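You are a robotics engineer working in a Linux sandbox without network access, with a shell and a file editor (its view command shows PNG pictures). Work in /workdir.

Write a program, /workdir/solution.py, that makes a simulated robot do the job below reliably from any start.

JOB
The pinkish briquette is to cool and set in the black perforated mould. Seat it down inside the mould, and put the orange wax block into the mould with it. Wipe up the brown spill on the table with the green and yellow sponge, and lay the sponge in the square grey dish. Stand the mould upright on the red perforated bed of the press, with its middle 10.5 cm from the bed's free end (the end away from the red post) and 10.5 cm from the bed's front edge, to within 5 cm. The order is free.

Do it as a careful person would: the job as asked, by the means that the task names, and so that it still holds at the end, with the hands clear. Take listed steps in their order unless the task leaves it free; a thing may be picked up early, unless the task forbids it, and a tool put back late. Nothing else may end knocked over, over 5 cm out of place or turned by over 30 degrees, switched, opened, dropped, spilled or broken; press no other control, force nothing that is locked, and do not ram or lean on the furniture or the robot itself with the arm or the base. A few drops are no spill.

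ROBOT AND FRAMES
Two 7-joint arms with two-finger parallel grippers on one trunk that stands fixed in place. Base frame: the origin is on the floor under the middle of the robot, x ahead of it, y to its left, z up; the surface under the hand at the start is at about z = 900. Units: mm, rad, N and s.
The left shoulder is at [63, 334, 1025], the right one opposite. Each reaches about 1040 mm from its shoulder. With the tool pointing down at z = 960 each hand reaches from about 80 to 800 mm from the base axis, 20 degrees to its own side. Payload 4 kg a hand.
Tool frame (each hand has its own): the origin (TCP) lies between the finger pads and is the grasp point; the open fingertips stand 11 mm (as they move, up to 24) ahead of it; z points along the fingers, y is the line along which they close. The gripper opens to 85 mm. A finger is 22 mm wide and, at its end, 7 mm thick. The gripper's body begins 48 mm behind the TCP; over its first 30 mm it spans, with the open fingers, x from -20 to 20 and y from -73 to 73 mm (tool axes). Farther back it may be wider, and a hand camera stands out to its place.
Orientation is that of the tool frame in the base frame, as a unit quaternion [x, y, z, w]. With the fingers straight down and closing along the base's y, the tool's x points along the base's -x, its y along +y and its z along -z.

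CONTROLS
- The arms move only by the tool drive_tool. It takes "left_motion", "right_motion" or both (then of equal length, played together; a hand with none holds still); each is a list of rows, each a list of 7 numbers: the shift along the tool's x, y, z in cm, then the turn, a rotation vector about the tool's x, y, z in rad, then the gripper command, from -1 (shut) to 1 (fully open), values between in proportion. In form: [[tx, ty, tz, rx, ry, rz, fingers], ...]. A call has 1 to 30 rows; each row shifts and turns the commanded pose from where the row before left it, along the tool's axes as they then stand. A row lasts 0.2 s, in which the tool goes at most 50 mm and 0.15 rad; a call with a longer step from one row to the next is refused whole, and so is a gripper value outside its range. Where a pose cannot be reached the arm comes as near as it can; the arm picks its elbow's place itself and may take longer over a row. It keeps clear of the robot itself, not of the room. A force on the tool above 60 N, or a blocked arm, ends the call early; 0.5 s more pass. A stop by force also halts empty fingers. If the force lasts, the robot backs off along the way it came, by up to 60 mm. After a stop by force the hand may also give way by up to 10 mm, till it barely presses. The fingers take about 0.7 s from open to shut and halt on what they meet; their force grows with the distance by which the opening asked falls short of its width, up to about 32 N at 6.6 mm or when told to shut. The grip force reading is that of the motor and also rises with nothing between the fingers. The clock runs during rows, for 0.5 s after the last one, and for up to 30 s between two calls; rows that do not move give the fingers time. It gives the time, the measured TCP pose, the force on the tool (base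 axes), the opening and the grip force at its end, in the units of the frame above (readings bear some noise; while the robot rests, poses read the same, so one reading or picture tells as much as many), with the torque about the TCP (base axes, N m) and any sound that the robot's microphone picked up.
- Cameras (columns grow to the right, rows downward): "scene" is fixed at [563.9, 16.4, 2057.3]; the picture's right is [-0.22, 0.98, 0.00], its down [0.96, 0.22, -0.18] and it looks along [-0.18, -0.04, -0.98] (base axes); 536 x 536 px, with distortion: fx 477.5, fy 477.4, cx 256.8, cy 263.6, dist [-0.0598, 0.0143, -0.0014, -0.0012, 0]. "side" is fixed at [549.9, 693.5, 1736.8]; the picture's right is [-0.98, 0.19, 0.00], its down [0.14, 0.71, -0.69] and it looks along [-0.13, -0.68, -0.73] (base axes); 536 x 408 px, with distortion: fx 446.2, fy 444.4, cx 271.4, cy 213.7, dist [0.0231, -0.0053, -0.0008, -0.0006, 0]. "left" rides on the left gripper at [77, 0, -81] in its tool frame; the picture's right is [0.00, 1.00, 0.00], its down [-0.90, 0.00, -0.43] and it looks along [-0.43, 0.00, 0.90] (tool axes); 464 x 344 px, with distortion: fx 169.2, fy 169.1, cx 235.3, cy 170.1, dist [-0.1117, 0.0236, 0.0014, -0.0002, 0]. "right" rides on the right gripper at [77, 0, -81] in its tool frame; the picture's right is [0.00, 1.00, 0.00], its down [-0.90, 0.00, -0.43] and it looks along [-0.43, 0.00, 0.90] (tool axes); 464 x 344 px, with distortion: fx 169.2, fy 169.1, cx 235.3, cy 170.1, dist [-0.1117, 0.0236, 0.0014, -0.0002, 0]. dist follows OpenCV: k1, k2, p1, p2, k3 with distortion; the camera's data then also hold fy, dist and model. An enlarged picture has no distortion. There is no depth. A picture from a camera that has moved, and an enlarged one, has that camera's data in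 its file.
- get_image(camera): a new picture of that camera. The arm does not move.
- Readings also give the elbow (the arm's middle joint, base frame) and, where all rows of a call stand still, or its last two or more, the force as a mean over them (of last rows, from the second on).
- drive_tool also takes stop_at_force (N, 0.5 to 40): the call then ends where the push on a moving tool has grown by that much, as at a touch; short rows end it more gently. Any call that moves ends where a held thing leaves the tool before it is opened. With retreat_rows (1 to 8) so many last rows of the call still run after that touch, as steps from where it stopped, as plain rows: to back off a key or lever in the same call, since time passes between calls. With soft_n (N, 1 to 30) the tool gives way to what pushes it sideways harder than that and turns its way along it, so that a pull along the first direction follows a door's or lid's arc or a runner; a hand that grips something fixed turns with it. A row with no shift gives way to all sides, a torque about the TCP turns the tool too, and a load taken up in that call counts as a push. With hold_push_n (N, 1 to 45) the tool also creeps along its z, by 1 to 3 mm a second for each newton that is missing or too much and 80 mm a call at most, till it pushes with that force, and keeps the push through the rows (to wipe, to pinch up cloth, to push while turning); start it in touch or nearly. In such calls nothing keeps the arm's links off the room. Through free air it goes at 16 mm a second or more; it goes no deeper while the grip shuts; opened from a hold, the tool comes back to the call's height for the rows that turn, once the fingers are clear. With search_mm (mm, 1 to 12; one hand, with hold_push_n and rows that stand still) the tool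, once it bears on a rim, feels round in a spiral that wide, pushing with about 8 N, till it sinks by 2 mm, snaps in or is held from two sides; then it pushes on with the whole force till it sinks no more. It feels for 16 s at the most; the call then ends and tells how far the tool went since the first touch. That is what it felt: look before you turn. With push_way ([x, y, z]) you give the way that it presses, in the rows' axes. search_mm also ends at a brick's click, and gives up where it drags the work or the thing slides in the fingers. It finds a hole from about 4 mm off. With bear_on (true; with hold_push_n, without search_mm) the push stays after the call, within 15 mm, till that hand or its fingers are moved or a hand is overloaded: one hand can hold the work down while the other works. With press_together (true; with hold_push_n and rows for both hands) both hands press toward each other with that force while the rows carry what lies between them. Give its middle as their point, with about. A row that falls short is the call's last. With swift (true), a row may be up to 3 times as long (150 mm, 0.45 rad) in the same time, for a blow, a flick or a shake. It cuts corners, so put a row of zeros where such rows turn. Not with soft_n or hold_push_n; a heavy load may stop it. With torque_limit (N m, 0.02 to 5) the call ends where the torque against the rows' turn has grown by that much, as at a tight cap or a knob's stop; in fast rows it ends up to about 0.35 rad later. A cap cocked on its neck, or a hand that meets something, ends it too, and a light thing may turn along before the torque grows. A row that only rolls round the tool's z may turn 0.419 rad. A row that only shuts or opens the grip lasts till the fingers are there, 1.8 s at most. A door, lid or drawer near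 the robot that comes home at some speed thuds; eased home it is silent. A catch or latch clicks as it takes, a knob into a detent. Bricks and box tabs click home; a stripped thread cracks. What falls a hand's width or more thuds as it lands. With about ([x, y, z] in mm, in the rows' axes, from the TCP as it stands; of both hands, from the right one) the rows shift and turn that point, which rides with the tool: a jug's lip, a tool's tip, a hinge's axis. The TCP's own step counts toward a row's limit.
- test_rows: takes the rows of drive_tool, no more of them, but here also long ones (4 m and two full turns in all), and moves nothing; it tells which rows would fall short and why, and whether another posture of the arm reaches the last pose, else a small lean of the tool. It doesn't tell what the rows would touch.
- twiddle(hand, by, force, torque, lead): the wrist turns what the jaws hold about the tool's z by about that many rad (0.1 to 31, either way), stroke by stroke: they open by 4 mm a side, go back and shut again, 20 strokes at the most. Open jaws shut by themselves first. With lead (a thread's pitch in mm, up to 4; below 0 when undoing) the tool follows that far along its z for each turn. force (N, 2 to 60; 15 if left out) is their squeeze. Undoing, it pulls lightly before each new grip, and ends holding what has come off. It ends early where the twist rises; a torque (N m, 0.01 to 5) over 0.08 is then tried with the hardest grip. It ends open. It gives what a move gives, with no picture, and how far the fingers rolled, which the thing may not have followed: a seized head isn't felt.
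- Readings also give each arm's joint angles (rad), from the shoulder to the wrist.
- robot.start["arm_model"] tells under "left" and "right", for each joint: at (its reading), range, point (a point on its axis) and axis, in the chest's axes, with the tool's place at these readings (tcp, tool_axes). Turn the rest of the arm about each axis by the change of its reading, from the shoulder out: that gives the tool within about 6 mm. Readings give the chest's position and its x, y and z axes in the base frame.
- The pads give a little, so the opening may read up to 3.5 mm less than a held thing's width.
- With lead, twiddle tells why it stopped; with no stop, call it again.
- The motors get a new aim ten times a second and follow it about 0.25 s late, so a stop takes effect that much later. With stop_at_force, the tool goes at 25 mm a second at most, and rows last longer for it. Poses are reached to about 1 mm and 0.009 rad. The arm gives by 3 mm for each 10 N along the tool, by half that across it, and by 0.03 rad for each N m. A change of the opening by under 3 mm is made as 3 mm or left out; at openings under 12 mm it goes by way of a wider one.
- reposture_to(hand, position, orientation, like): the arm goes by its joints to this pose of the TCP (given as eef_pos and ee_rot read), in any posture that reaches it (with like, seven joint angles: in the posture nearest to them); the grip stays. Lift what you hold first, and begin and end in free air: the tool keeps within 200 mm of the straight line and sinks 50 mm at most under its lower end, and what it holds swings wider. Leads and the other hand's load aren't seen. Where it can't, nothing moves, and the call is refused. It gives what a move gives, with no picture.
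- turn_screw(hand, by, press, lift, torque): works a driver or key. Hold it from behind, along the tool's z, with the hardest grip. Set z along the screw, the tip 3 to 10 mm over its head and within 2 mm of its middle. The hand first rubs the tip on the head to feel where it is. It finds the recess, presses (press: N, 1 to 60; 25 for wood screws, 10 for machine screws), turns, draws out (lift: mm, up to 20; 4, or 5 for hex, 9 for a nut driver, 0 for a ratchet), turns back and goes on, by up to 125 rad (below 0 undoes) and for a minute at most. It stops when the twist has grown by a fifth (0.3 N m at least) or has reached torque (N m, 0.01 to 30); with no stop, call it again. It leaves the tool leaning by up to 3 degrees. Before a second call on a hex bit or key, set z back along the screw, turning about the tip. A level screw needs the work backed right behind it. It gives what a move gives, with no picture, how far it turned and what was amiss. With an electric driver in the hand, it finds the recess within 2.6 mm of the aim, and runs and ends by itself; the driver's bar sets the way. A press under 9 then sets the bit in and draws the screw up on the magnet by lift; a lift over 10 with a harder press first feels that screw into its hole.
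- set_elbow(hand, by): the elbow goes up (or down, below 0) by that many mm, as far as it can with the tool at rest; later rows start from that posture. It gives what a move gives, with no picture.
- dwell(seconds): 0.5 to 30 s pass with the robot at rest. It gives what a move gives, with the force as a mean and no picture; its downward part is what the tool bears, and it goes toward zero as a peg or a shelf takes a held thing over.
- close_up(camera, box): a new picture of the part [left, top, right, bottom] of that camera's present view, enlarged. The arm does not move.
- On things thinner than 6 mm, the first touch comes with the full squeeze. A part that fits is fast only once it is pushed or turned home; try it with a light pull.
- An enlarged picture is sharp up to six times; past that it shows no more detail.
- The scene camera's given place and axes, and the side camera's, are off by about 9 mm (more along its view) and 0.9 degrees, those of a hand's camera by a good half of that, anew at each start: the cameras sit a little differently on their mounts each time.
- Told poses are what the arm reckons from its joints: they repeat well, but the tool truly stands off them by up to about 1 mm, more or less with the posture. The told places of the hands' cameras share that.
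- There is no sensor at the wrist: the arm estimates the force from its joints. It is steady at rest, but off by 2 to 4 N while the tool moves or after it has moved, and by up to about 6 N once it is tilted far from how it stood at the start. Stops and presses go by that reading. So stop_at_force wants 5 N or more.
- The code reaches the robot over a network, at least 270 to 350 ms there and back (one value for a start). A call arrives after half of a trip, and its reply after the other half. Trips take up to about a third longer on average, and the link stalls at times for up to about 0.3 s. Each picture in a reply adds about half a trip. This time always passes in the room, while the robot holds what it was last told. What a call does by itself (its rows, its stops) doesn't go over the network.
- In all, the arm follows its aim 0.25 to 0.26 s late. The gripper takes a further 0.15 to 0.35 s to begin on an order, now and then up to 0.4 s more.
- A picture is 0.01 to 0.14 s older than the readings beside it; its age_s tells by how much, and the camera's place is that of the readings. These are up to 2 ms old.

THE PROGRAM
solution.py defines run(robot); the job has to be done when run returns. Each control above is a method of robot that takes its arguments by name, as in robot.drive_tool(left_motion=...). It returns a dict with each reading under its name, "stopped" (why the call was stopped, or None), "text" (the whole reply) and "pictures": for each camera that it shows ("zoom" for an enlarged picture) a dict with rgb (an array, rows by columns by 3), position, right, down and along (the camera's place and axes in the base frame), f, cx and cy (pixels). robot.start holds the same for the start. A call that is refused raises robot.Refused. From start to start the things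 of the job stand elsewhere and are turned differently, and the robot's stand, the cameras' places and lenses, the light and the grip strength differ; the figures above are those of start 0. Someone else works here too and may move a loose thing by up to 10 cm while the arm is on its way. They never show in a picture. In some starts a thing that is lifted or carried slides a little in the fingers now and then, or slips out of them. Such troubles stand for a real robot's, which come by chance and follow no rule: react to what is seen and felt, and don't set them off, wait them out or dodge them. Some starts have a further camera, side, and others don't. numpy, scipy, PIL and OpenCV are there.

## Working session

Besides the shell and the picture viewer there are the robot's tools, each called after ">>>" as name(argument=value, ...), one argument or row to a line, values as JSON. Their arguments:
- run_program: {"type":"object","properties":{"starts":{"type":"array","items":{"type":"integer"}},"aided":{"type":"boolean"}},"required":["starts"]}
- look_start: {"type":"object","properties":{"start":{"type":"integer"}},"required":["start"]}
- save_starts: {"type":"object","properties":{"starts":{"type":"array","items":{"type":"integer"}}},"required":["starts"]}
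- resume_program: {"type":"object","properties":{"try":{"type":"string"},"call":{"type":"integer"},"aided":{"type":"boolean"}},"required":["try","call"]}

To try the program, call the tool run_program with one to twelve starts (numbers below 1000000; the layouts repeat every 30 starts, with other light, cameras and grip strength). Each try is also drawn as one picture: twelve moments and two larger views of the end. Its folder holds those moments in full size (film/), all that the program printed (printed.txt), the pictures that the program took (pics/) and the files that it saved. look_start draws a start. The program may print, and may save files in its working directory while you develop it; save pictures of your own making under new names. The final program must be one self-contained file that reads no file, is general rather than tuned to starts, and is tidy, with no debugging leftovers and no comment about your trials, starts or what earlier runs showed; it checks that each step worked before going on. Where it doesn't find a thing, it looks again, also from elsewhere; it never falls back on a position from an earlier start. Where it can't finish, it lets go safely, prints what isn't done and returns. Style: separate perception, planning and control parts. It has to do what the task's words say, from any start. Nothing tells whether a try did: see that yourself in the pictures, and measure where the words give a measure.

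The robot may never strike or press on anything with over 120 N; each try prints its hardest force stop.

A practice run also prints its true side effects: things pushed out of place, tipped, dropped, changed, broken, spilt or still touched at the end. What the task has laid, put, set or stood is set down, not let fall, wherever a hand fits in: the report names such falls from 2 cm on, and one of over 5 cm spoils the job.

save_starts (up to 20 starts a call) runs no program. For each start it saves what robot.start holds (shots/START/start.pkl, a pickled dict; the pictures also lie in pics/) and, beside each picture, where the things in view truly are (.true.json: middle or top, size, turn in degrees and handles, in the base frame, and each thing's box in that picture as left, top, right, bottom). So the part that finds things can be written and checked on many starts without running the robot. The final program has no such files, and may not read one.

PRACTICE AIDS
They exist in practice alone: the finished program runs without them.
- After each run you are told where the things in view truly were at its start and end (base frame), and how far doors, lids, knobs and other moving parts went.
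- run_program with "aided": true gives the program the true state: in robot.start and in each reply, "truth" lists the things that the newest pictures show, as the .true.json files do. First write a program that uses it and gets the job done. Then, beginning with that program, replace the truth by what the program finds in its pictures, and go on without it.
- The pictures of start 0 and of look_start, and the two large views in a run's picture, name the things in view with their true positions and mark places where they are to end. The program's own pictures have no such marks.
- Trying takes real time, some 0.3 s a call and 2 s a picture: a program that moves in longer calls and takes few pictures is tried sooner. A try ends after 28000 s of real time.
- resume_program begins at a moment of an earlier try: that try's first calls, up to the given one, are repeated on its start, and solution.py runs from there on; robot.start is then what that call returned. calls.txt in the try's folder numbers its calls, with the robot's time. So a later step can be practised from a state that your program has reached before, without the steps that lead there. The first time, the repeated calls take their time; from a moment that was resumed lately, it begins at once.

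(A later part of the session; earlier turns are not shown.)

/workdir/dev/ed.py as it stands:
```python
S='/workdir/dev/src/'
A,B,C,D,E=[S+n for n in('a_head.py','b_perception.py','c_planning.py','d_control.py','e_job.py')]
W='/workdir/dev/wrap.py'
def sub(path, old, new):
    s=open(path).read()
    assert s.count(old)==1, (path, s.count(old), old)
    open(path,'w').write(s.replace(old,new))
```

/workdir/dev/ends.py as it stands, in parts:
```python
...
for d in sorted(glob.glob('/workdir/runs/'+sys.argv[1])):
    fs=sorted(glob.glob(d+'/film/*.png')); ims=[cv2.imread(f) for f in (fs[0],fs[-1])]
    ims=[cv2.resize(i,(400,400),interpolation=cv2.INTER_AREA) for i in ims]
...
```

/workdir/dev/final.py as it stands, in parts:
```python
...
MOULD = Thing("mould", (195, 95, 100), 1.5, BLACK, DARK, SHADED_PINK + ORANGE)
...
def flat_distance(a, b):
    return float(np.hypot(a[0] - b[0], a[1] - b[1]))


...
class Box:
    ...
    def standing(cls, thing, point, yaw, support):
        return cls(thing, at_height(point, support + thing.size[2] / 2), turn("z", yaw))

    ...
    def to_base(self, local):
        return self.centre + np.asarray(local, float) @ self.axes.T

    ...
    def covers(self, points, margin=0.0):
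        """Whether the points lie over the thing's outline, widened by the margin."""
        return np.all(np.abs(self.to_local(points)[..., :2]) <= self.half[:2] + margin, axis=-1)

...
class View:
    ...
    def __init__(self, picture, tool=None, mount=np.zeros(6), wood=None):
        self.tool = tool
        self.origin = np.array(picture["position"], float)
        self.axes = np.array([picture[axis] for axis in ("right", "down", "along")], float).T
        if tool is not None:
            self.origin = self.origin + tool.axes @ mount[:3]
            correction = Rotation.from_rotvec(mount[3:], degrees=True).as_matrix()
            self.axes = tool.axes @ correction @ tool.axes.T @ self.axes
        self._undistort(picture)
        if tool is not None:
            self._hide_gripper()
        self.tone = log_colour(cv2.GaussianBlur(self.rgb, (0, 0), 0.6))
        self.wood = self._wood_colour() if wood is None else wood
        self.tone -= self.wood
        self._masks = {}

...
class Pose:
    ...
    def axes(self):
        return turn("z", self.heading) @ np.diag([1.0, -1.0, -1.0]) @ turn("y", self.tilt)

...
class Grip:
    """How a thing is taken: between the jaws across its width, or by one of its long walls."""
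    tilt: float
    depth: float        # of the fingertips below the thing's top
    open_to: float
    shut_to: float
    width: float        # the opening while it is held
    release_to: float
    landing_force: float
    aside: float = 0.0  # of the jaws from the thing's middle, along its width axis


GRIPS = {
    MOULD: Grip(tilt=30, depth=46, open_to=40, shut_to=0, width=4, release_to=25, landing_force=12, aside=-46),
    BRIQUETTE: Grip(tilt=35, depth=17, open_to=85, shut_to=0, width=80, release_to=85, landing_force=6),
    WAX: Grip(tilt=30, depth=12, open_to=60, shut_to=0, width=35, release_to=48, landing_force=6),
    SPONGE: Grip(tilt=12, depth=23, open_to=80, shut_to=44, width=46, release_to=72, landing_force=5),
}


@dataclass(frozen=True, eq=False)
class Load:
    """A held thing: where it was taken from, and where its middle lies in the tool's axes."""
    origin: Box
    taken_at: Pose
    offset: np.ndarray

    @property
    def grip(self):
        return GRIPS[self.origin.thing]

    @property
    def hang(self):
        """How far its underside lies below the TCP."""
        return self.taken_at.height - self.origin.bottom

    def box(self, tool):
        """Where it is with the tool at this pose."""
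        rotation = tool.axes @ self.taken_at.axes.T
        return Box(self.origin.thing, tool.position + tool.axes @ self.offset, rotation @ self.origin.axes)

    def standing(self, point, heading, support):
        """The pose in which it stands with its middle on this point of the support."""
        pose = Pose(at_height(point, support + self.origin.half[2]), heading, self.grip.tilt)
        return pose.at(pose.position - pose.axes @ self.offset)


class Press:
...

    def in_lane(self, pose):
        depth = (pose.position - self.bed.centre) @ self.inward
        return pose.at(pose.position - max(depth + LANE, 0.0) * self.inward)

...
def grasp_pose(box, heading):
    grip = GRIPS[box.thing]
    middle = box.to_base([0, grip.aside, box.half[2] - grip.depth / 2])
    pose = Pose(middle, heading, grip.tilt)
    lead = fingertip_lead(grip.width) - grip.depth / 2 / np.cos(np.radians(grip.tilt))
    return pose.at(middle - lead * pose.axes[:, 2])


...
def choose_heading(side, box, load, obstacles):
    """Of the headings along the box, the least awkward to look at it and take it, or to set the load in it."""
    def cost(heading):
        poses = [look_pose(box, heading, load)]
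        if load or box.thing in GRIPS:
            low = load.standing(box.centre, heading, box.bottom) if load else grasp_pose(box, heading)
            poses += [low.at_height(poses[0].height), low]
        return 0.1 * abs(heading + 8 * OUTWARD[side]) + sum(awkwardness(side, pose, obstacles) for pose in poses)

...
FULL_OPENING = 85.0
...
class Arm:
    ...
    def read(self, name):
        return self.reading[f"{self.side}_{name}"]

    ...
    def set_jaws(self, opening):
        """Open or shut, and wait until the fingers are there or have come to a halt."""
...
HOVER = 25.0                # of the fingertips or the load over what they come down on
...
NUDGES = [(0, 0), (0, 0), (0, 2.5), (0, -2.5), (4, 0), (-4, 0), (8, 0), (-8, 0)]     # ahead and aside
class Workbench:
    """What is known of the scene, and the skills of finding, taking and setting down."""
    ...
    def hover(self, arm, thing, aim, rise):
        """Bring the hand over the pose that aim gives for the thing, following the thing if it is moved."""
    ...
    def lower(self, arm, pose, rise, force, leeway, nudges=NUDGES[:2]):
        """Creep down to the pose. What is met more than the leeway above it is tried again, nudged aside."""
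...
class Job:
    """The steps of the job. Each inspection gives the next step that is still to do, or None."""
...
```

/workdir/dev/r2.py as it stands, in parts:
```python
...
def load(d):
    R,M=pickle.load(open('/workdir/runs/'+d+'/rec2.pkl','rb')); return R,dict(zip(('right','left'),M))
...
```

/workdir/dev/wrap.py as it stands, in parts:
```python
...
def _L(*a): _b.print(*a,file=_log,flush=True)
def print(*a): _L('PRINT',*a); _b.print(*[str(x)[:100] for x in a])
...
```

View /workdir/dev/m.png

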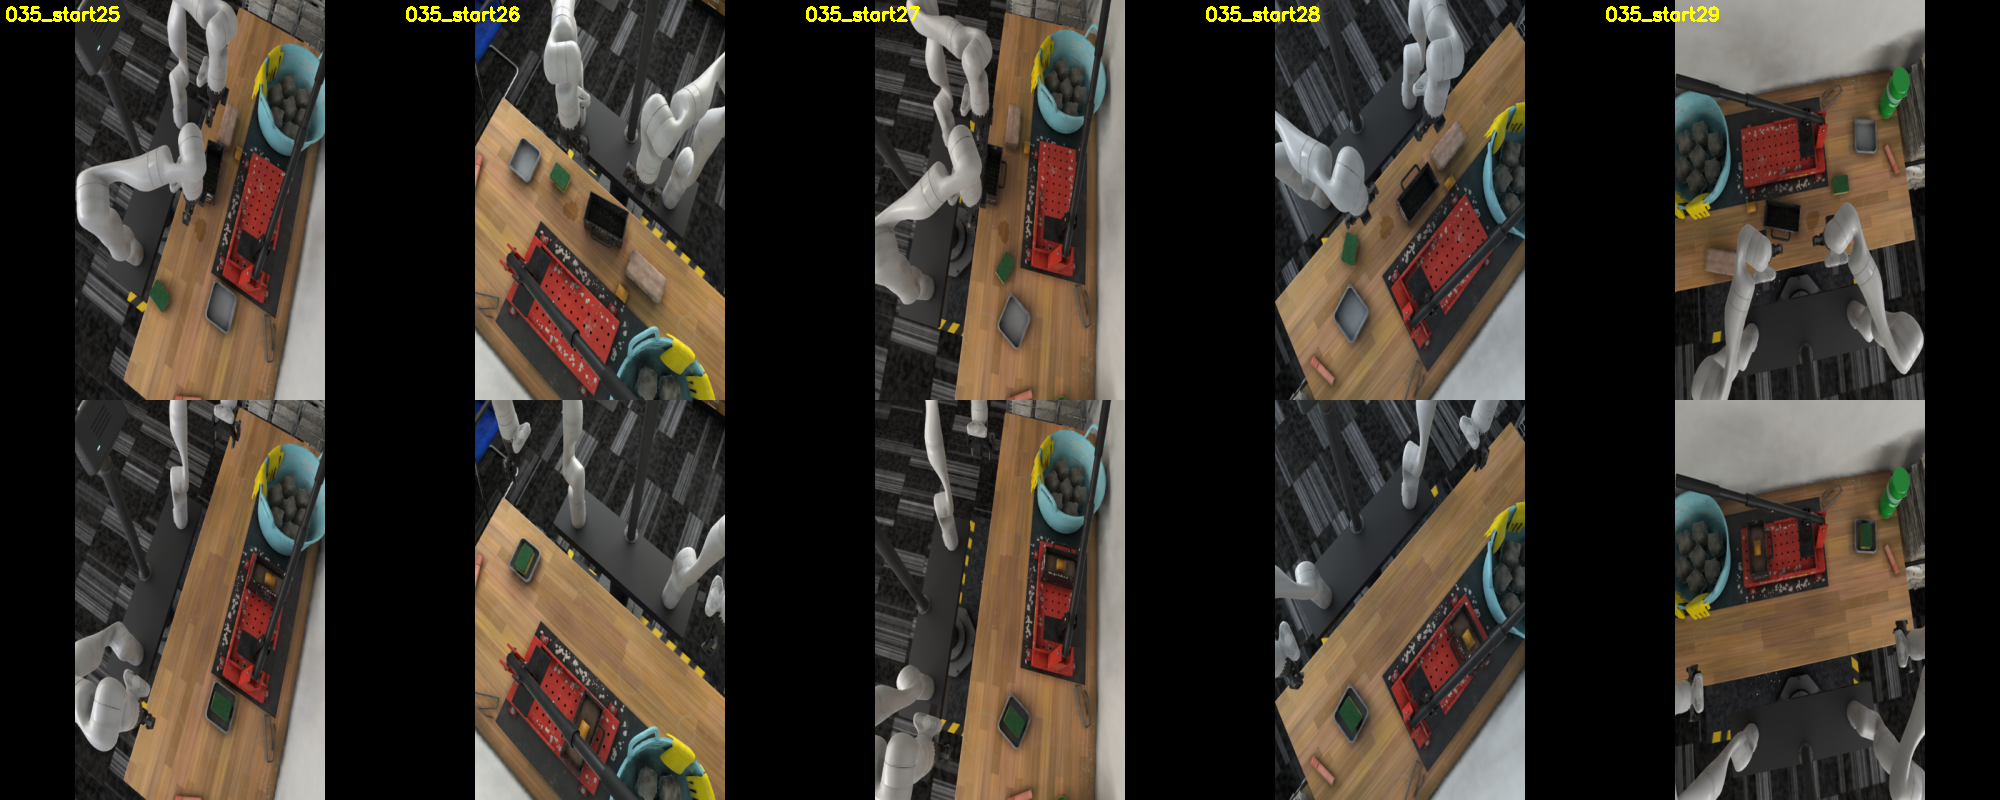

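View /workdir/runs/035_start28/film.png

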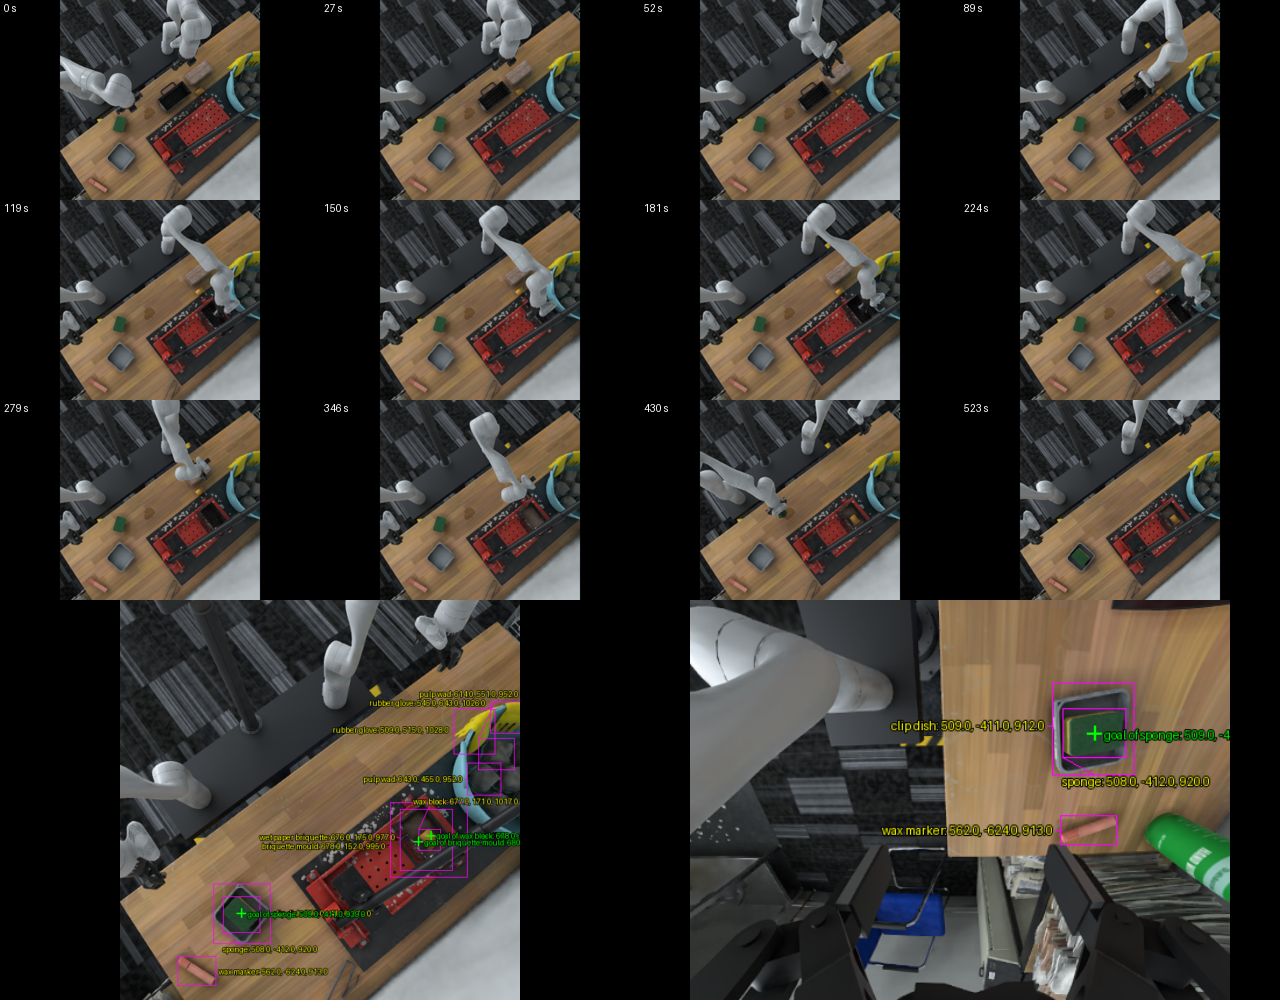

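```bash
cd /workdir/runs/035_start28; python3 - <<'EOF'
import cv2,json,numpy as np
ims=[]
for n in ('090','094','097','103','109','134','142','147','177'):
    im=cv2.imread('pics/%s_left.png'%n); im=(255*(im/255.)**.7).astype(np.uint8); j=json.load(open('pics/%s_left.json'%n))
    cv2.putText(im,'%s cam %s'%(n,np.round(j['position'])),(5,18),0,.55,(0,255,255),2); ims.append(im)
cv2.imwrite('/workdir/dev/m.png',np.vstack([np.hstack(ims[i:i+3]) for i in (0,3,6)]))
fs=['05_150s','06_181s','07_224s']
import glob
f=sorted(glob.glob('film/*.png'))[4:8]
cv2.imwrite('/workdir/dev/m1.png',np.hstack([cv2.resize(cv2.imread(x)[120:380,330:600],None,fx=1.7,fy=1.7,interpolation=cv2.INTER_CUBIC) for x in f])); print(f,cv2.imread(f[0]).shape)
EOF
```

```text
['film/04_119s.png', 'film/05_150s.png', 'film/06_181s.png', 'film/07_224s.png'] (400, 640, 3)
```

View /workdir/dev/m.png

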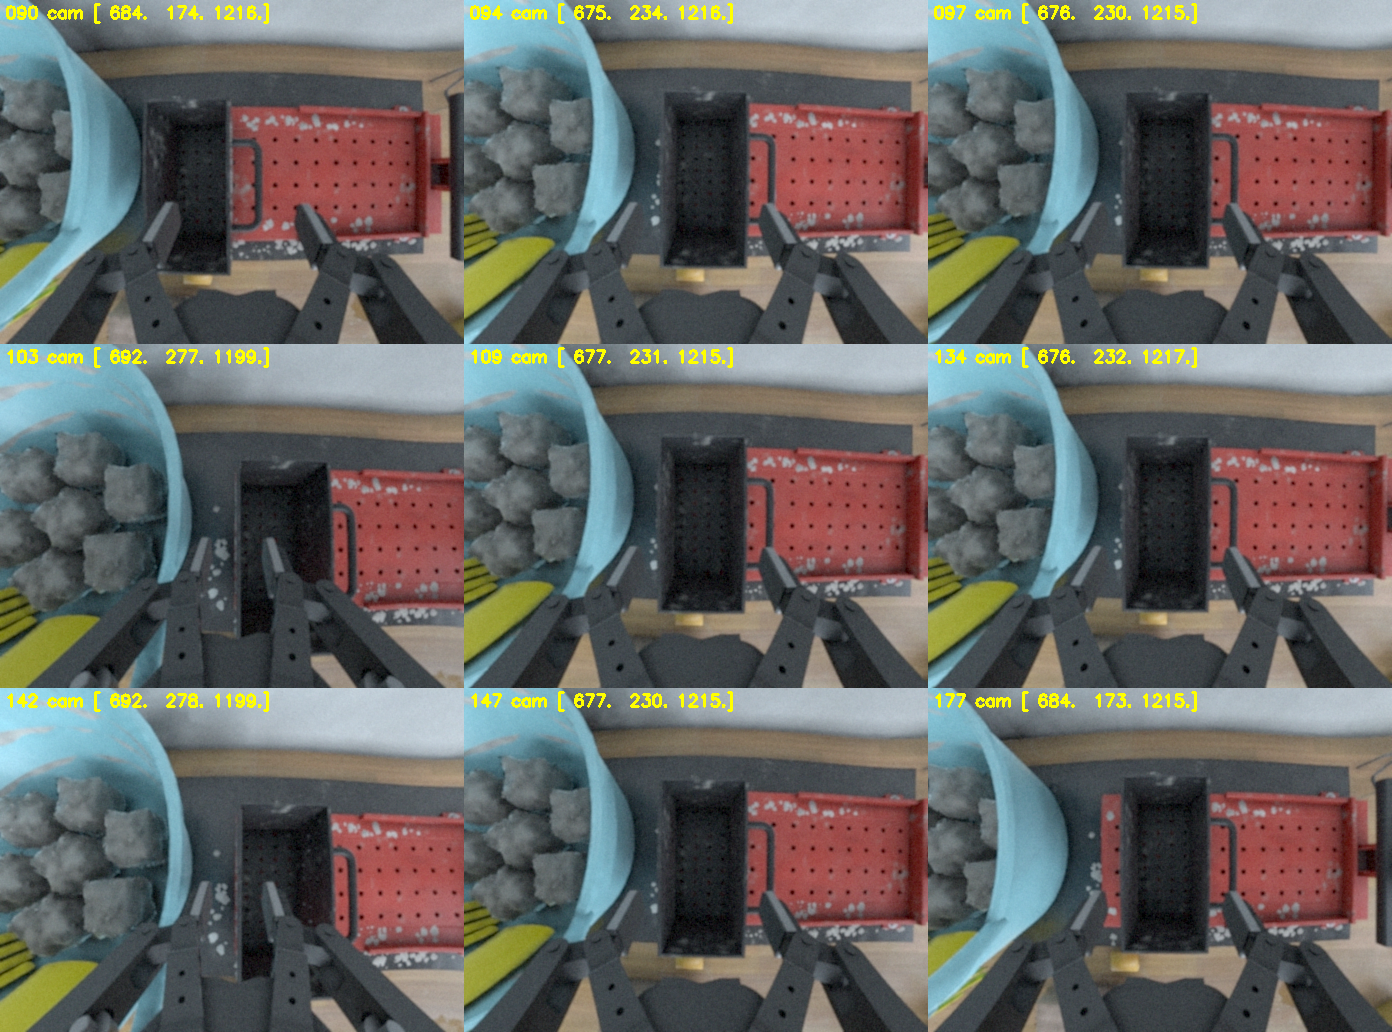

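View /workdir/dev/m1.png

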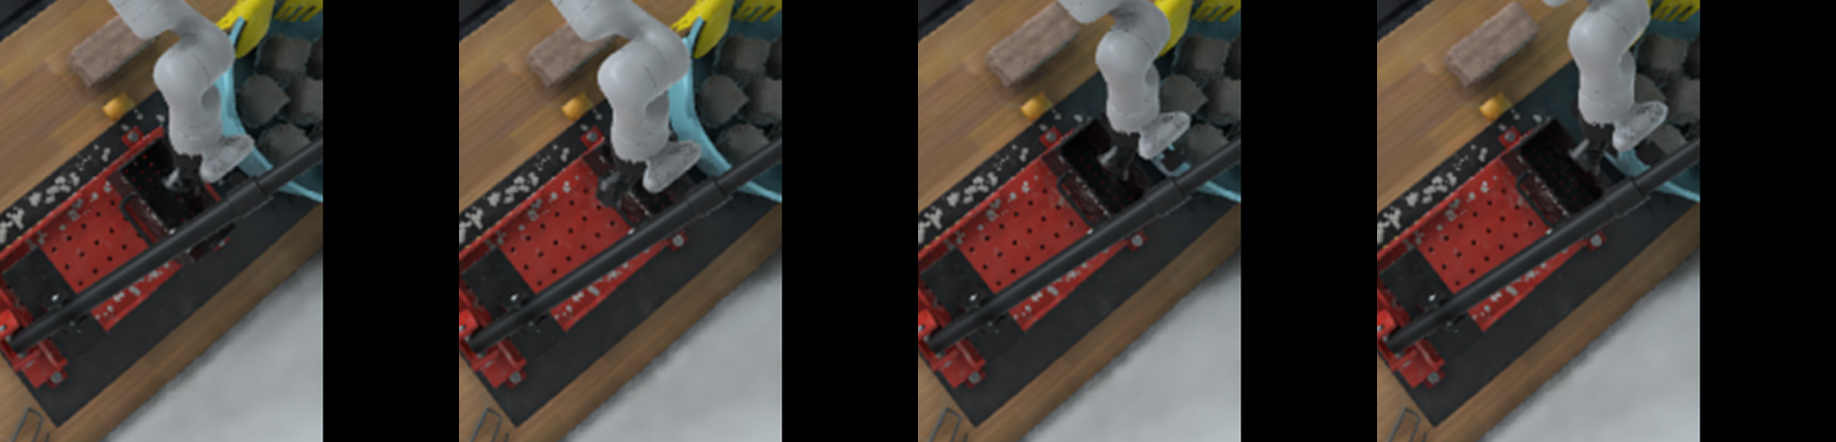

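```bash
cd /workdir/dev; cp /workdir/solution.py validated_v1.py; rm -rf src_v1; cp -r src src_v1; cat build.sh; cat mkinj.py; cat inject.py; grep -n 'GRIPS\|grasp_pose\|Load(' final.py
```

```text
cd /workdir/dev; cat src/*.py > final.py; cat final.py wrap.py > ../solution.py
import sys,os
SP={5:(389,-372),6:(457,-270),7:(371,-318),8:(314,-291),9:(403,-382),10:(372,-350),11:(420,-427),12:(479,-398),13:(339,-266),14:(531,-276),15:(391,-287),16:(527,-274),17:(330,-194),19:(425,-414)}
def make(plan):
    os.system('sh /workdir/dev/build.sh')
    open('/workdir/solution.py','a').write(open('/workdir/dev/inject.py').read().replace('PLAN_HERE',repr({SP[k]:v for k,v in plan.items()})))

# ---------------- dev fault injection
_PLAN=PLAN_HERE
_I=dict(job=None,bench=None,path=0.0,done=False)
_wb=Workbench.__init__
def _wbi(self,robot):
    _wb(self,robot); _I['bench']=self
    _I['job']=_PLAN.get(tuple(np.round(robot.start['left_eef_pos']).astype(int).tolist()[:0]) or _layout(robot.start)); _L('INJECT plan',_I['job'])
Workbench.__init__=_wbi
def _layout(start):
    t=[t for t in start['truth'] if 'sponge' in t['name']][0]; c=np.array(t['centre'][:2])
    return min(_PLAN,key=lambda k:np.linalg.norm(c-k))
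_drive=Arm._drive
def _idrive(self,poses,**o):
    j=_I['job']
    if j and not _I['done'] and self.load and self.load.origin.thing.name.startswith(j[0]) and j[1] in 'sx':
        last=self.tool.position
        for i,p in enumerate(poses):
            _I['path']+=np.linalg.norm(p.position-last); last=p.position
            if (j[1]=='s' and _I['path']>j[2]) or (j[1]=='x' and p.position[0]>_I['bench'].press.goal[0]-j[2]):
                _I['done']=True; _drive(self,poses[:i+1],**o); asked=self.opening_asked; _L('INJECT drop at',self.tool.position)
                for op in (min(self.load.grip.release_to+5,85),asked):
                    self.opening_asked=op
                    with suppress(Setback): _drive(self,[self.tool]*3)
                raise Setback('injected: the held thing left the tool')
    return _drive(self,poses,**o)
Arm._drive=_idrive
_atw=Job.add_the_wax
def add_the_wax(self):
    _atw(self); j=_I['job']
    if j and j[1]=='g' and not _I['done']: _I['done']=True; self.press.goal=self.press.goal+j[2]; _L('INJECT goal shift')
Job.add_the_wax=add_the_wax
683:GRIPS = {
700:        return GRIPS[self.origin.thing]
767:def grasp_pose(box, heading):
768:    grip = GRIPS[box.thing]
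817:        if load or box.thing in GRIPS:
818:            low = load.standing(box.centre, heading, box.bottom) if load else grasp_pose(box, heading)
1137:                arm.set_jaws(GRIPS[thing].open_to)
1160:        grip = GRIPS[thing]
1162:        box, pose = self.hover(arm, thing, grasp_pose, grip.depth + HOVER)
1169:        arm.load, squeeze = Load(box, pose, offset), arm.read("grasp_force")
1265:        bench, arm, grip = self.bench, self.press_arm, GRIPS[BRIQUETTE]
```

```bash
cd /workdir/dev; python3 - <<'EOF'
from ed import *
sub(C,'''    """How a thing is taken: between the jaws across its width, or by one of its long walls."""''','''    """How a thing is taken: between the jaws across its width, or by one of its long sides."""''')
sub(C,'''landing_force=5),
}
''','''landing_force=5),
}
HANDLE_GRIP = replace(GRIPS[MOULD], open_to=68, width=40, release_to=60, aside=64)  # round the handle and its wall
''')
sub(C,'''    """A held thing: where it was taken from, and where its middle lies in the tool's axes."""
    origin: Box
    taken_at: Pose
    offset: np.ndarray

    @property
    def grip(self):
        return GRIPS[self.origin.thing]

''','''    """A held thing: where and how it was taken, and where its middle lies in the tool's axes."""
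    origin: Box
    taken_at: Pose
    grip: Grip
    offset: np.ndarray

''')
sub(C,'''    def in_lane(self, pose):
''','''    def grip_for(self, box):
        """On the bed the mould is taken by its side nearer the goal, away from the tub and the press's head."""
        grips = [GRIPS[box.thing]]
        if box.thing is MOULD and self.bed.covers(box.centre):
            grips.append(HANDLE_GRIP)
        return min(grips, key=lambda grip: flat_distance(box.to_base([0, grip.aside, 0]), self.goal))

    def in_lane(self, pose):
''')
sub(C,'''def grasp_pose(box, heading):
    grip = GRIPS[box.thing]
''','''def grasp_pose(box, heading, grip):
''')
sub(C,'''        if load or box.thing in GRIPS:
            low = load.standing(box.centre, heading, box.bottom) if load else grasp_pose(box, heading)
''','''        if load or grip:
            low = load.standing(box.centre, heading, box.bottom) if load else grasp_pose(box, heading, grip)
''')
sub(C,'''    def cost(heading):
''','''    grip = GRIPS.get(box.thing)

    def cost(heading):
''')
sub(E,'arm.set_jaws(GRIPS[thing].open_to)','arm.set_jaws(self.press.grip_for(box).open_to)')
sub(E,'''        grip = GRIPS[thing]
        arm.set_jaws(FULL_OPENING)
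        box, pose = self.hover(arm, thing, grasp_pose, grip.depth + HOVER)
        self.lower(arm, pose, grip.depth + HOVER, force=8, leeway=grip.depth / 3, nudges=NUDGES[:4])
''','''        grip_for, rise = self.press.grip_for, GRIPS[thing].depth + HOVER
        arm.set_jaws(FULL_OPENING)
        box, pose = self.hover(arm, thing, lambda seen, heading: grasp_pose(seen, heading, grip_for(seen)), rise)
        grip = grip_for(box)
        self.lower(arm, pose, rise, force=8, leeway=grip.depth / 3, nudges=NUDGES[:4])
''')
sub(E,'Load(box, pose, offset)','Load(box, pose, grip, offset)')
EOF
sh build.sh; awk 'length>120' final.py
cat > inject2.py <<'EOF'

# ---------------- dev: displace the mould on the bed with the arm itself
_PLAN={(342,-297):('e',60),(307,-187):('e',88),(370,-270):('f',80),(525,-185):('e',-95),(386,-215):('f',-90),(479,-398):('e',70),(565,-248):('f',65)}
_I=dict(job=None,done=False)
_wb=Workbench.__init__
def _wbi(self,robot):
    _wb(self,robot); c=np.array([t for t in robot.start['truth'] if 'sponge' in t['name']][0]['centre'][:2])
    _I['job']=_PLAN[min(_PLAN,key=lambda k:np.linalg.norm(c-k))]; _L('INJECT plan',_I['job'])
Workbench.__init__=_wbi
_stm,_atw=Job.stand_the_mould,Job.add_the_wax
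def _displace(self,kind):
    if _I['done'] or _I['job'][0]!=kind: return
    _I['done']=True; P=self.press; s=np.array([0,_I['job'][1],0.]); m=self.bench.places[MOULD]; _L('INJECT displace',s)
    g=HANDLE_GRIP if m.axes[:,1]@s<0 else GRIPS[MOULD]
    P.goal=P.goal+s; P.grip_for=lambda b:g
    try: _stm(self)
    finally: P.goal=P.goal-s; del P.grip_for; _L('INJECT over')
    self.bench.places[MOULD]=m
def stand_the_mould(self): _stm(self); _displace(self,'e')
def add_the_wax(self): _atw(self); _displace(self,'f')
Job.stand_the_mould,Job.add_the_wax=stand_the_mould,add_the_wax
EOF
cat inject2.py >> ../solution.py; python3 -c "exec(open('/workdir/solution.py').read().replace(\"open('log.txt','w')\",'None'))"
```

```text
(no output)
```

>>> run_program(
  starts=[58,51,52,57,56,222,212],
  aided=true,
)

```text
start 58: the program ran to its end; ended at 529 s after 285 calls; force stops 0; side effects: none; picture: runs/036_start58/film.png
truly, at the start (base frame, mm): wet paper briquette middle [390.0, 320.0, 928.0], turned 0.0 degrees; briquette mould middle [400.0, 80.0, 950.0], turned 0.0 degrees; wax block middle [490.0, 250.0, 911.0], turned -90.0 degrees; sponge middle [342.0, -297.0, 916.0]; clip dish middle [509.0, -411.0, 912.0], turned -77.0 degrees; press loading bed top [680.0, 155.0, 945.0], turned -90.0 degrees; briquette press lever middle [680.0, 90.0, 1324.0], turned to -0.0 degrees (shut 0.0, open 38.0); briquette press ram middle [680.0, -95.0, 1092.0], slid to 0.0 (shut -2.0, open 50.0); rubber glove middle [510.0, 513.0, 1028.0], its own corners [[547.0, 567.0, 973.0], [555.0, 469.0, 973.0], [485.0, 480.0, 952.0], [474.0, 558.0, 975.0]], 35% lying open
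truly, at the end (base frame, mm): wet paper briquette middle [675.0, 171.0, 977.0], turned -88.0 degrees; briquette mould middle [677.0, 155.0, 995.0], turned 92.0 degrees; wax block middle [676.0, 175.0, 1017.0], turned -178.0 degrees; sponge middle [508.0, -411.0, 920.0]; clip dish middle [509.0, -411.0, 912.0], turned -77.0 degrees; press loading bed top [680.0, 155.0, 945.0], turned -90.0 degrees; rubber glove middle [510.0, 513.0, 1028.0], its own corners [[547.0, 567.0, 973.0], [555.0, 469.0, 973.0], [485.0, 480.0, 952.0], [474.0, 558.0, 975.0]], 35% lying open; rubber glove middle [545.0, 642.0, 1026.0], its own corners [[546.0, 695.0, 979.0], [490.0, 617.0, 981.0], [545.0, 589.0, 959.0], [592.0, 654.0, 942.0]], 32% lying open; pulp wad middle [615.0, 550.0, 952.0], turned -54.0 degrees; wax marker middle [562.0, -624.0, 913.0], turned -158.0 degrees; pulp wad middle [645.0, 455.0, 952.0], turned -83.0 degrees
truly, parts that move: briquette press lever turns from 0 (shut) to 38 (open) degrees: -0 at the start, -0 to -0 on the way, -0 at the end; briquette press ram slides from -2 (shut) to 50 (open) mm: 0 at the start, 0 to 0 on the way, 0 at the end; wipes tub lid turns from 0 (shut) to 120 (open) degrees: -0 at the start, -0 to -0 on the way, -0 at the end

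start 51: the program ran to its end; ended at 100 s after 53 calls; force stops 0; side effects: sponge was laid on the spill, not wiped over it; picture: runs/036_start51/film.png
truly, at the start (base frame, mm): wet paper briquette middle [390.0, 370.0, 928.0], turned 0.0 degrees; briquette mould middle [400.0, 130.0, 950.0], turned 0.0 degrees; wax block middle [490.0, 300.0, 911.0], turned -90.0 degrees; sponge middle [307.0, -187.0, 916.0]; clip dish middle [670.0, -368.0, 912.0], turned -93.0 degrees; press loading bed top [680.0, 205.0, 945.0], turned -90.0 degrees; briquette press lever middle [680.0, 140.0, 1324.0], turned to -0.0 degrees (shut 0.0, open 38.0); briquette press ram middle [680.0, -45.0, 1092.0], slid to 0.0 (shut -2.0, open 50.0); rubber glove middle [510.0, 563.0, 1028.0], its own corners [[547.0, 617.0, 973.0], [555.0, 519.0, 973.0], [485.0, 530.0, 952.0], [474.0, 608.0, 975.0]], 35% lying open; pulp wad middle [645.0, 505.0, 952.0], turned -83.0 degrees
truly, at the end (base frame, mm): wet paper briquette middle [390.0, 370.0, 928.0], turned 0.0 degrees; briquette mould middle [409.0, 129.0, 950.0], turned 4.0 degrees; wax block middle [490.0, 300.0, 911.0], turned -90.0 degrees; sponge middle [307.0, -187.0, 916.0]; clip dish middle [670.0, -368.0, 912.0], turned -93.0 degrees; press loading bed top [680.0, 205.0, 945.0], turned -90.0 degrees; briquette press ram middle [680.0, -45.0, 1092.0], slid to 0.0 (shut -2.0, open 50.0); briquette press lever middle [680.0, 140.0, 1324.0], turned to -0.0 degrees (shut 0.0, open 38.0); wax marker middle [562.0, -574.0, 913.0], turned -158.0 degrees; pulp wad middle [645.0, 505.0, 952.0], turned -83.0 degrees; rubber glove middle [510.0, 563.0, 1028.0], its own corners [[547.0, 617.0, 973.0], [555.0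, 519.0, 973.0], [485.0, 530.0, 952.0], [474.0, 608.0, 975.0]], 35% lying open
truly, parts that move: briquette press lever turns from 0 (shut) to 38 (open) degrees: -0 at the start, -0 to -0 on the way, -0 at the end; briquette press ram slides from -2 (shut) to 50 (open) mm: 0 at the start, 0 to 0 on the way, 0 at the end
Setback in 'stand the mould': stopped in row 3 (left hand): the held thing left the tool; the comman
Giving up: stopped in row 1 (left hand): the held thing left the tool; the commanded pose is now the
Not done: the mould on the press with the briquette and the wax in it.
Not done: the spill wiped up and the sponge in the dish.

start 52: the program ran to its end; ended at 512 s after 289 calls; force stops 0; side effects: none; picture: runs/036_start52/film.png
truly, at the start (base frame, mm): wet paper briquette middle [440.0, 370.0, 928.0], turned 0.0 degrees; briquette mould middle [387.0, 78.0, 950.0], turned 95.0 degrees; wax block middle [540.0, 300.0, 911.0], turned -90.0 degrees; sponge middle [370.0, -270.0, 916.0]; clip dish middle [624.0, -323.0, 912.0], turned -122.0 degrees; press loading bed top [730.0, 205.0, 945.0], turned -90.0 degrees; briquette press ram middle [730.0, -45.0, 1092.0], slid to 0.0 (shut -2.0, open 50.0); briquette press lever middle [730.0, 140.0, 1324.0], turned to -0.0 degrees (shut 0.0, open 38.0)
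truly, at the end (base frame, mm): wet paper briquette middle [724.0, 218.0, 977.0], turned -89.0 degrees; briquette mould middle [725.0, 202.0, 995.0], turned 91.0 degrees; wax block middle [727.0, 222.0, 1017.0], turned 180.0 degrees; sponge middle [624.0, -322.0, 920.0]; clip dish middle [624.0, -323.0, 912.0], turned -122.0 degrees; press loading bed top [730.0, 205.0, 945.0], turned -90.0 degrees; rubber glove middle [560.0, 563.0, 1028.0], its own corners [[597.0, 617.0, 973.0], [605.0, 519.0, 973.0], [535.0, 530.0, 952.0], [524.0, 608.0, 975.0]], 35% lying open; rubber glove middle [595.0, 692.0, 1026.0], its own corners [[596.0, 745.0, 979.0], [540.0, 667.0, 981.0], [595.0, 639.0, 959.0], [642.0, 704.0, 942.0]], 32% lying open
truly, parts that move: briquette press ram slides from -2 (shut) to 50 (open) mm: 0 at the start, 0 to 0 on the way, 0 at the end; briquette press lever turns from 0 (shut) to 38 (open) degrees: -0 at the start, -0 to -0 on the way, -0 at the end; wipes tub lid turns from 0 (shut) to 120 (open) degrees: -0 at the start, -0 to -0 on the way, -0 at the end

start 57: the program ran to its end; ended at 562 s after 311 calls; force stops 0; side effects: none; picture: runs/036_start57/film.png
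truly, at the start (base frame, mm): wet paper briquette middle [490.0, 370.0, 928.0], turned 0.0 degrees; briquette mould middle [413.0, 131.0, 950.0], turned 179.0 degrees; wax block middle [590.0, 300.0, 911.0], turned -90.0 degrees; sponge middle [525.0, -185.0, 916.0]; clip dish middle [600.0, -351.0, 912.0], turned -115.0 degrees; press loading bed top [780.0, 205.0, 945.0], turned -90.0 degrees; briquette press ram middle [780.0, -45.0, 1092.0], slid to 0.0 (shut -2.0, open 50.0)
truly, at the end (base frame, mm): wet paper briquette middle [775.0, 201.0, 977.0], turned -90.0 degrees; briquette mould middle [776.0, 224.0, 995.0], turned -90.0 degrees; wax block middle [776.0, 203.0, 1017.0], turned -180.0 degrees; sponge middle [600.0, -352.0, 920.0]; clip dish middle [600.0, -351.0, 912.0], turned -115.0 degrees; press loading bed top [780.0, 205.0, 945.0], turned -90.0 degrees; rubber glove middle [610.0, 563.0, 1028.0], its own corners [[647.0, 617.0, 973.0], [655.0, 519.0, 973.0], [585.0, 530.0, 952.0], [574.0, 608.0, 975.0]], 35% lying open
truly, parts that move: briquette press ram slides from -2 (shut) to 50 (open) mm: 0 at the start, 0 to 0 on the way, 0 at the end; briquette press lever turns from 0 (shut) to 38 (open) degrees: -0 at the start, -0 to -0 on the way, -0 at the end; wipes tub lid turns from 0 (shut) to 120 (open) degrees: -0 at the start, -0 to -0 on the way, -0 at the end

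start 56: the program ran to its end; ended at 558 s after 293 calls; force stops 0; side effects: none; picture: runs/036_start56/film.png
truly, at the start (base frame, mm): wet paper briquette middle [440.0, 320.0, 928.0], turned 0.0 degrees; briquette mould middle [415.0, 76.0, 950.0], turned -169.0 degrees; wax block middle [540.0, 250.0, 911.0], turned -90.0 degrees; sponge middle [386.0, -215.0, 916.0]; clip dish middle [432.0, -418.0, 912.0], turned 93.0 degrees; press loading bed top [730.0, 155.0, 945.0], turned -90.0 degrees; briquette press ram middle [730.0, -95.0, 1092.0], slid to 0.0 (shut -2.0, open 50.0); briquette press lever middle [730.0, 90.0, 1324.0], turned to -0.0 degrees (shut 0.0, open 38.0); rubber glove middle [560.0, 513.0, 1028.0], its own corners [[597.0, 567.0, 973.0], [605.0, 469.0, 973.0], [535.0, 480.0, 952.0], [524.0, 558.0, 975.0]], 35% lying open
truly, at the end (base frame, mm): wet paper briquette middle [730.0, 157.0, 977.0], turned -90.0 degrees; briquette mould middle [727.0, 174.0, 995.0], turned -90.0 degrees; wax block middle [731.0, 153.0, 1017.0], turned -179.0 degrees; sponge middle [432.0, -419.0, 920.0]; clip dish middle [432.0, -418.0, 912.0], turned 93.0 degrees; press loading bed top [730.0, 155.0, 945.0], turned -90.0 degrees; rubber glove middle [560.0, 513.0, 1028.0], its own corners [[597.0, 567.0, 973.0], [605.0, 469.0, 973.0], [535.0, 480.0, 952.0], [524.0, 558.0, 975.0]], 35% lying open; rubber glove middle [595.0, 642.0, 1026.0], its own corners [[596.0, 695.0, 979.0], [540.0, 617.0, 981.0], [595.0, 589.0, 959.0], [642.0, 654.0, 942.0]], 32% lying open
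truly, parts that move: briquette press ram slides from -2 (shut) to 50 (open) mm: 0 at the start, 0 to 0 on the way, 0 at the end; briquette press lever turns from 0 (shut) to 38 (open) degrees: -0 at the start, -0 to -0 on the way, -0 at the end

start 222: the program ran to its end; ended at 624 s after 337 calls; force stops 0; side effects: none; picture: runs/036_start222/film.png
truly, at the start (base frame, mm): wet paper briquette middle [402.0, 291.0, 928.0], turned -178.0 degrees; briquette mould middle [520.0, 80.0, 950.0], turned -178.0 degrees; wax block middle [590.0, 250.0, 911.0], turned -90.0 degrees; sponge middle [479.0, -398.0, 916.0]; clip dish middle [720.0, -380.0, 912.0], turned -121.0 degrees; press loading bed top [780.0, 155.0, 945.0], turned -90.0 degrees; briquette press ram middle [780.0, -95.0, 1092.0], slid to 0.0 (shut -2.0, open 50.0); briquette press lever middle [780.0, 90.0, 1324.0], turned to -0.0 degrees (shut 0.0, open 38.0)
truly, at the end (base frame, mm): wet paper briquette middle [777.0, 151.0, 977.0], turned 89.0 degrees; briquette mould middle [775.0, 174.0, 995.0], turned -91.0 degrees; wax block middle [777.0, 152.0, 1017.0], turned 179.0 degrees; sponge middle [719.0, -380.0, 920.0]; clip dish middle [720.0, -380.0, 912.0], turned -121.0 degrees; press loading bed top [780.0, 155.0, 945.0], turned -90.0 degrees; rubber glove middle [610.0, 513.0, 1028.0], its own corners [[647.0, 567.0, 973.0], [655.0, 469.0, 973.0], [585.0, 480.0, 952.0], [574.0, 558.0, 975.0]], 35% lying open; rubber glove middle [645.0, 642.0, 1026.0], its own corners [[646.0, 695.0, 979.0], [590.0, 617.0, 981.0], [645.0, 589.0, 959.0], [692.0, 654.0, 942.0]], 32% lying open
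truly, parts that move: briquette press ram slides from -2 (shut) to 50 (open) mm: 0 at the start, 0 to 0 on the way, 0 at the end; briquette press lever turns from 0 (shut) to 38 (open) degrees: -0 at the start, -0 to -0 on the way, -0 at the end; wipes tub lid turns from 0 (shut) to 120 (open) degrees: -0 at the start, -0 to -0 on the way, -0 at the end
Setback in 'insert the briquette': the mould is not where it stood

start 212: the program ran to its end; ended at 526 s after 294 calls; force stops 0; side effects: none; picture: runs/036_start212/film.png
truly, at the start (base frame, mm): wet paper briquette middle [399.0, 298.0, 928.0], turned -34.0 degrees; briquette mould middle [392.0, 73.0, 950.0], turned -1.0 degrees; wax block middle [590.0, 250.0, 911.0], turned -90.0 degrees; sponge middle [565.0, -248.0, 916.0]; clip dish middle [489.0, -498.0, 912.0], turned -120.0 degrees; press loading bed top [780.0, 155.0, 945.0], turned -90.0 degrees; briquette press ram middle [780.0, -95.0, 1092.0], slid to 0.0 (shut -2.0, open 50.0)
truly, at the end (base frame, mm): wet paper briquette middle [777.0, 171.0, 977.0], turned -89.0 degrees; briquette mould middle [776.0, 155.0, 995.0], turned 91.0 degrees; wax block middle [781.0, 172.0, 1017.0], turned -179.0 degrees; sponge middle [489.0, -497.0, 920.0]; clip dish middle [489.0, -498.0, 912.0], turned -120.0 degrees; press loading bed top [780.0, 155.0, 945.0], turned -90.0 degrees; rubber glove middle [610.0, 513.0, 1028.0], its own corners [[647.0, 567.0, 973.0], [655.0, 469.0, 973.0], [585.0, 480.0, 952.0], [574.0, 558.0, 975.0]], 35% lying open; rubber glove middle [645.0, 642.0, 1026.0], its own corners [[646.0, 695.0, 979.0], [590.0, 617.0, 981.0], [645.0, 589.0, 959.0], [692.0, 654.0, 942.0]], 32% lying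 open
truly, parts that move: briquette press ram slides from -2 (shut) to 50 (open) mm: 0 at the start, 0 to 0 on the way, 0 at the end; briquette press lever turns from 0 (shut) to 38 (open) degrees: -0 at the start, -0 to -0 on the way, -0 at the end; wipes tub lid turns from 0 (shut) to 120 (open) degrees: -0 at the start, -0 to -0 on the way, -0 at the end
```

```bash
cd /workdir; grep -vE 'refine' runs/036_start51/log.txt | cut -c1-330 | tail -22; for s in 58 52 57 56 222 212; do echo == $s; grep -E 'leant|PRINT' runs/036_start$s/log.txt; done
```

```text
   #42 t=81 l rows 2  p [ 466.2  129.4 1046.7] h -90 F [-2.4, -0.1, 0.4] open 39.5 0.1 q [ 0.5  0.3  0.5  1.7 -0.7  1.3  1.8] 
   #43 picture left rec 13
< lies_still mould True
< hover mould mould [420.4 131.2 950. ] yaw 89.9 ERR [ 1.2 -0.4  0. ] -0.1 tilt 0
> lower 
   #44 t=83 l rows 1  p [ 466.5  129.8 1045.4] h 270 F [-1.9, 0.1, 0.6] open 39.5 0.2 q [ 0.4  0.3  0.4  1.7 -0.7  1.3  1.8] 
   #45 t=87 l rows 18 {'stop_at_force': 8} p [466.4 131.1 973.9] h -90 F [-0.5, -0.1, -0.9] open 39.5 0.1 q [ 0.4  0.4  0.4  1.8 -0.8  1.1  2. ] 
   #46 t=89 l rows 2  p [466.1 131.  974.3] h 270 F [-1.7, -0.1, -0.7] open 3.9 29.6 q [ 0.4  0.4  0.4  1.8 -0.8  1.1  2. ] 
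   #47 t=90 l rows 2  p [466.1 131.  974.3] h 270 F [-2.0, -0.2, -0.7] open 3.9 29.9 q [ 0.4  0.4  0.4  1.8 -0.8  1.1  2. ] 
   #48 t=92 l rows 2  p [466.5 130.9 998.7] h -90 F [0.1, -1.3, -9.1] open 3.9 30.0 q [ 0.4  0.3  0.4  1.8 -0.7  1.2  1.9] 
> set_down 
   #49 t=94 l rows 3  p [ 466.2  131.4 1057.7] h 270 F [-0.1, -0.9, -0.5] open 0.0 26.6 q [ 0.4  0.3  0.4  1.7 -0.7  1.3  1.8] STOP stopped in row 3 (left hand): the held thing left the tool; the commanded pose is now the measured o
PRINT Setback in 'stand the mould': stopped in row 3 (left hand): the held thing left the tool; the commanded pose is now the measured one
> recover 
   #50 t=94 l rows 2  p [ 466.2  131.4 1057.7] h 270 F [-0.1, -0.9, -0.5] open 0.0 26.3 q [ 0.4  0.3  0.4  1.7 -0.7  1.3  1.8] STOP stopped in row 1 (left hand): the held thing left the tool; the commanded pose is now the measured o
PRINT Giving up: stopped in row 1 (left hand): the held thing left the tool; the commanded pose is now the measured one
   #51 t=95 r rows 1 {'stop_at_force': 12.0} p [ 280.9 -450.4 1200.8] h 90 F [1.1, 1.2, -0.7] open 85.3 0.1 q [ 1.4 -0.6  0.9  1.5  0.5  2.   1.2] 
   #52 t=97 l rows 2  p [ 466.2  131.4 1057.6] h 270 F [0.0, -1.0, -0.6] open 85.3 0.1 q [ 0.4  0.3  0.4  1.7 -0.7  1.3  1.8] 
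   #53 t=99 l rows 6 {'stop_at_force': 12.0} p [ 466.2  131.3 1080.4] h 270 F [-0.1, 0.1, -1.6] open 85.3 0.1 q [ 0.4  0.3  0.4  1.6 -0.7  1.4  1.7] 
PRINT Not done: the mould on the press with the briquette and the wax in it.
PRINT Not done: the spill wiped up and the sponge in the dish.
cpu 14
== 58
== 52
== 57
== 56
== 222
PRINT Setback in 'insert the briquette': the mould is not where it stood
== 212
```

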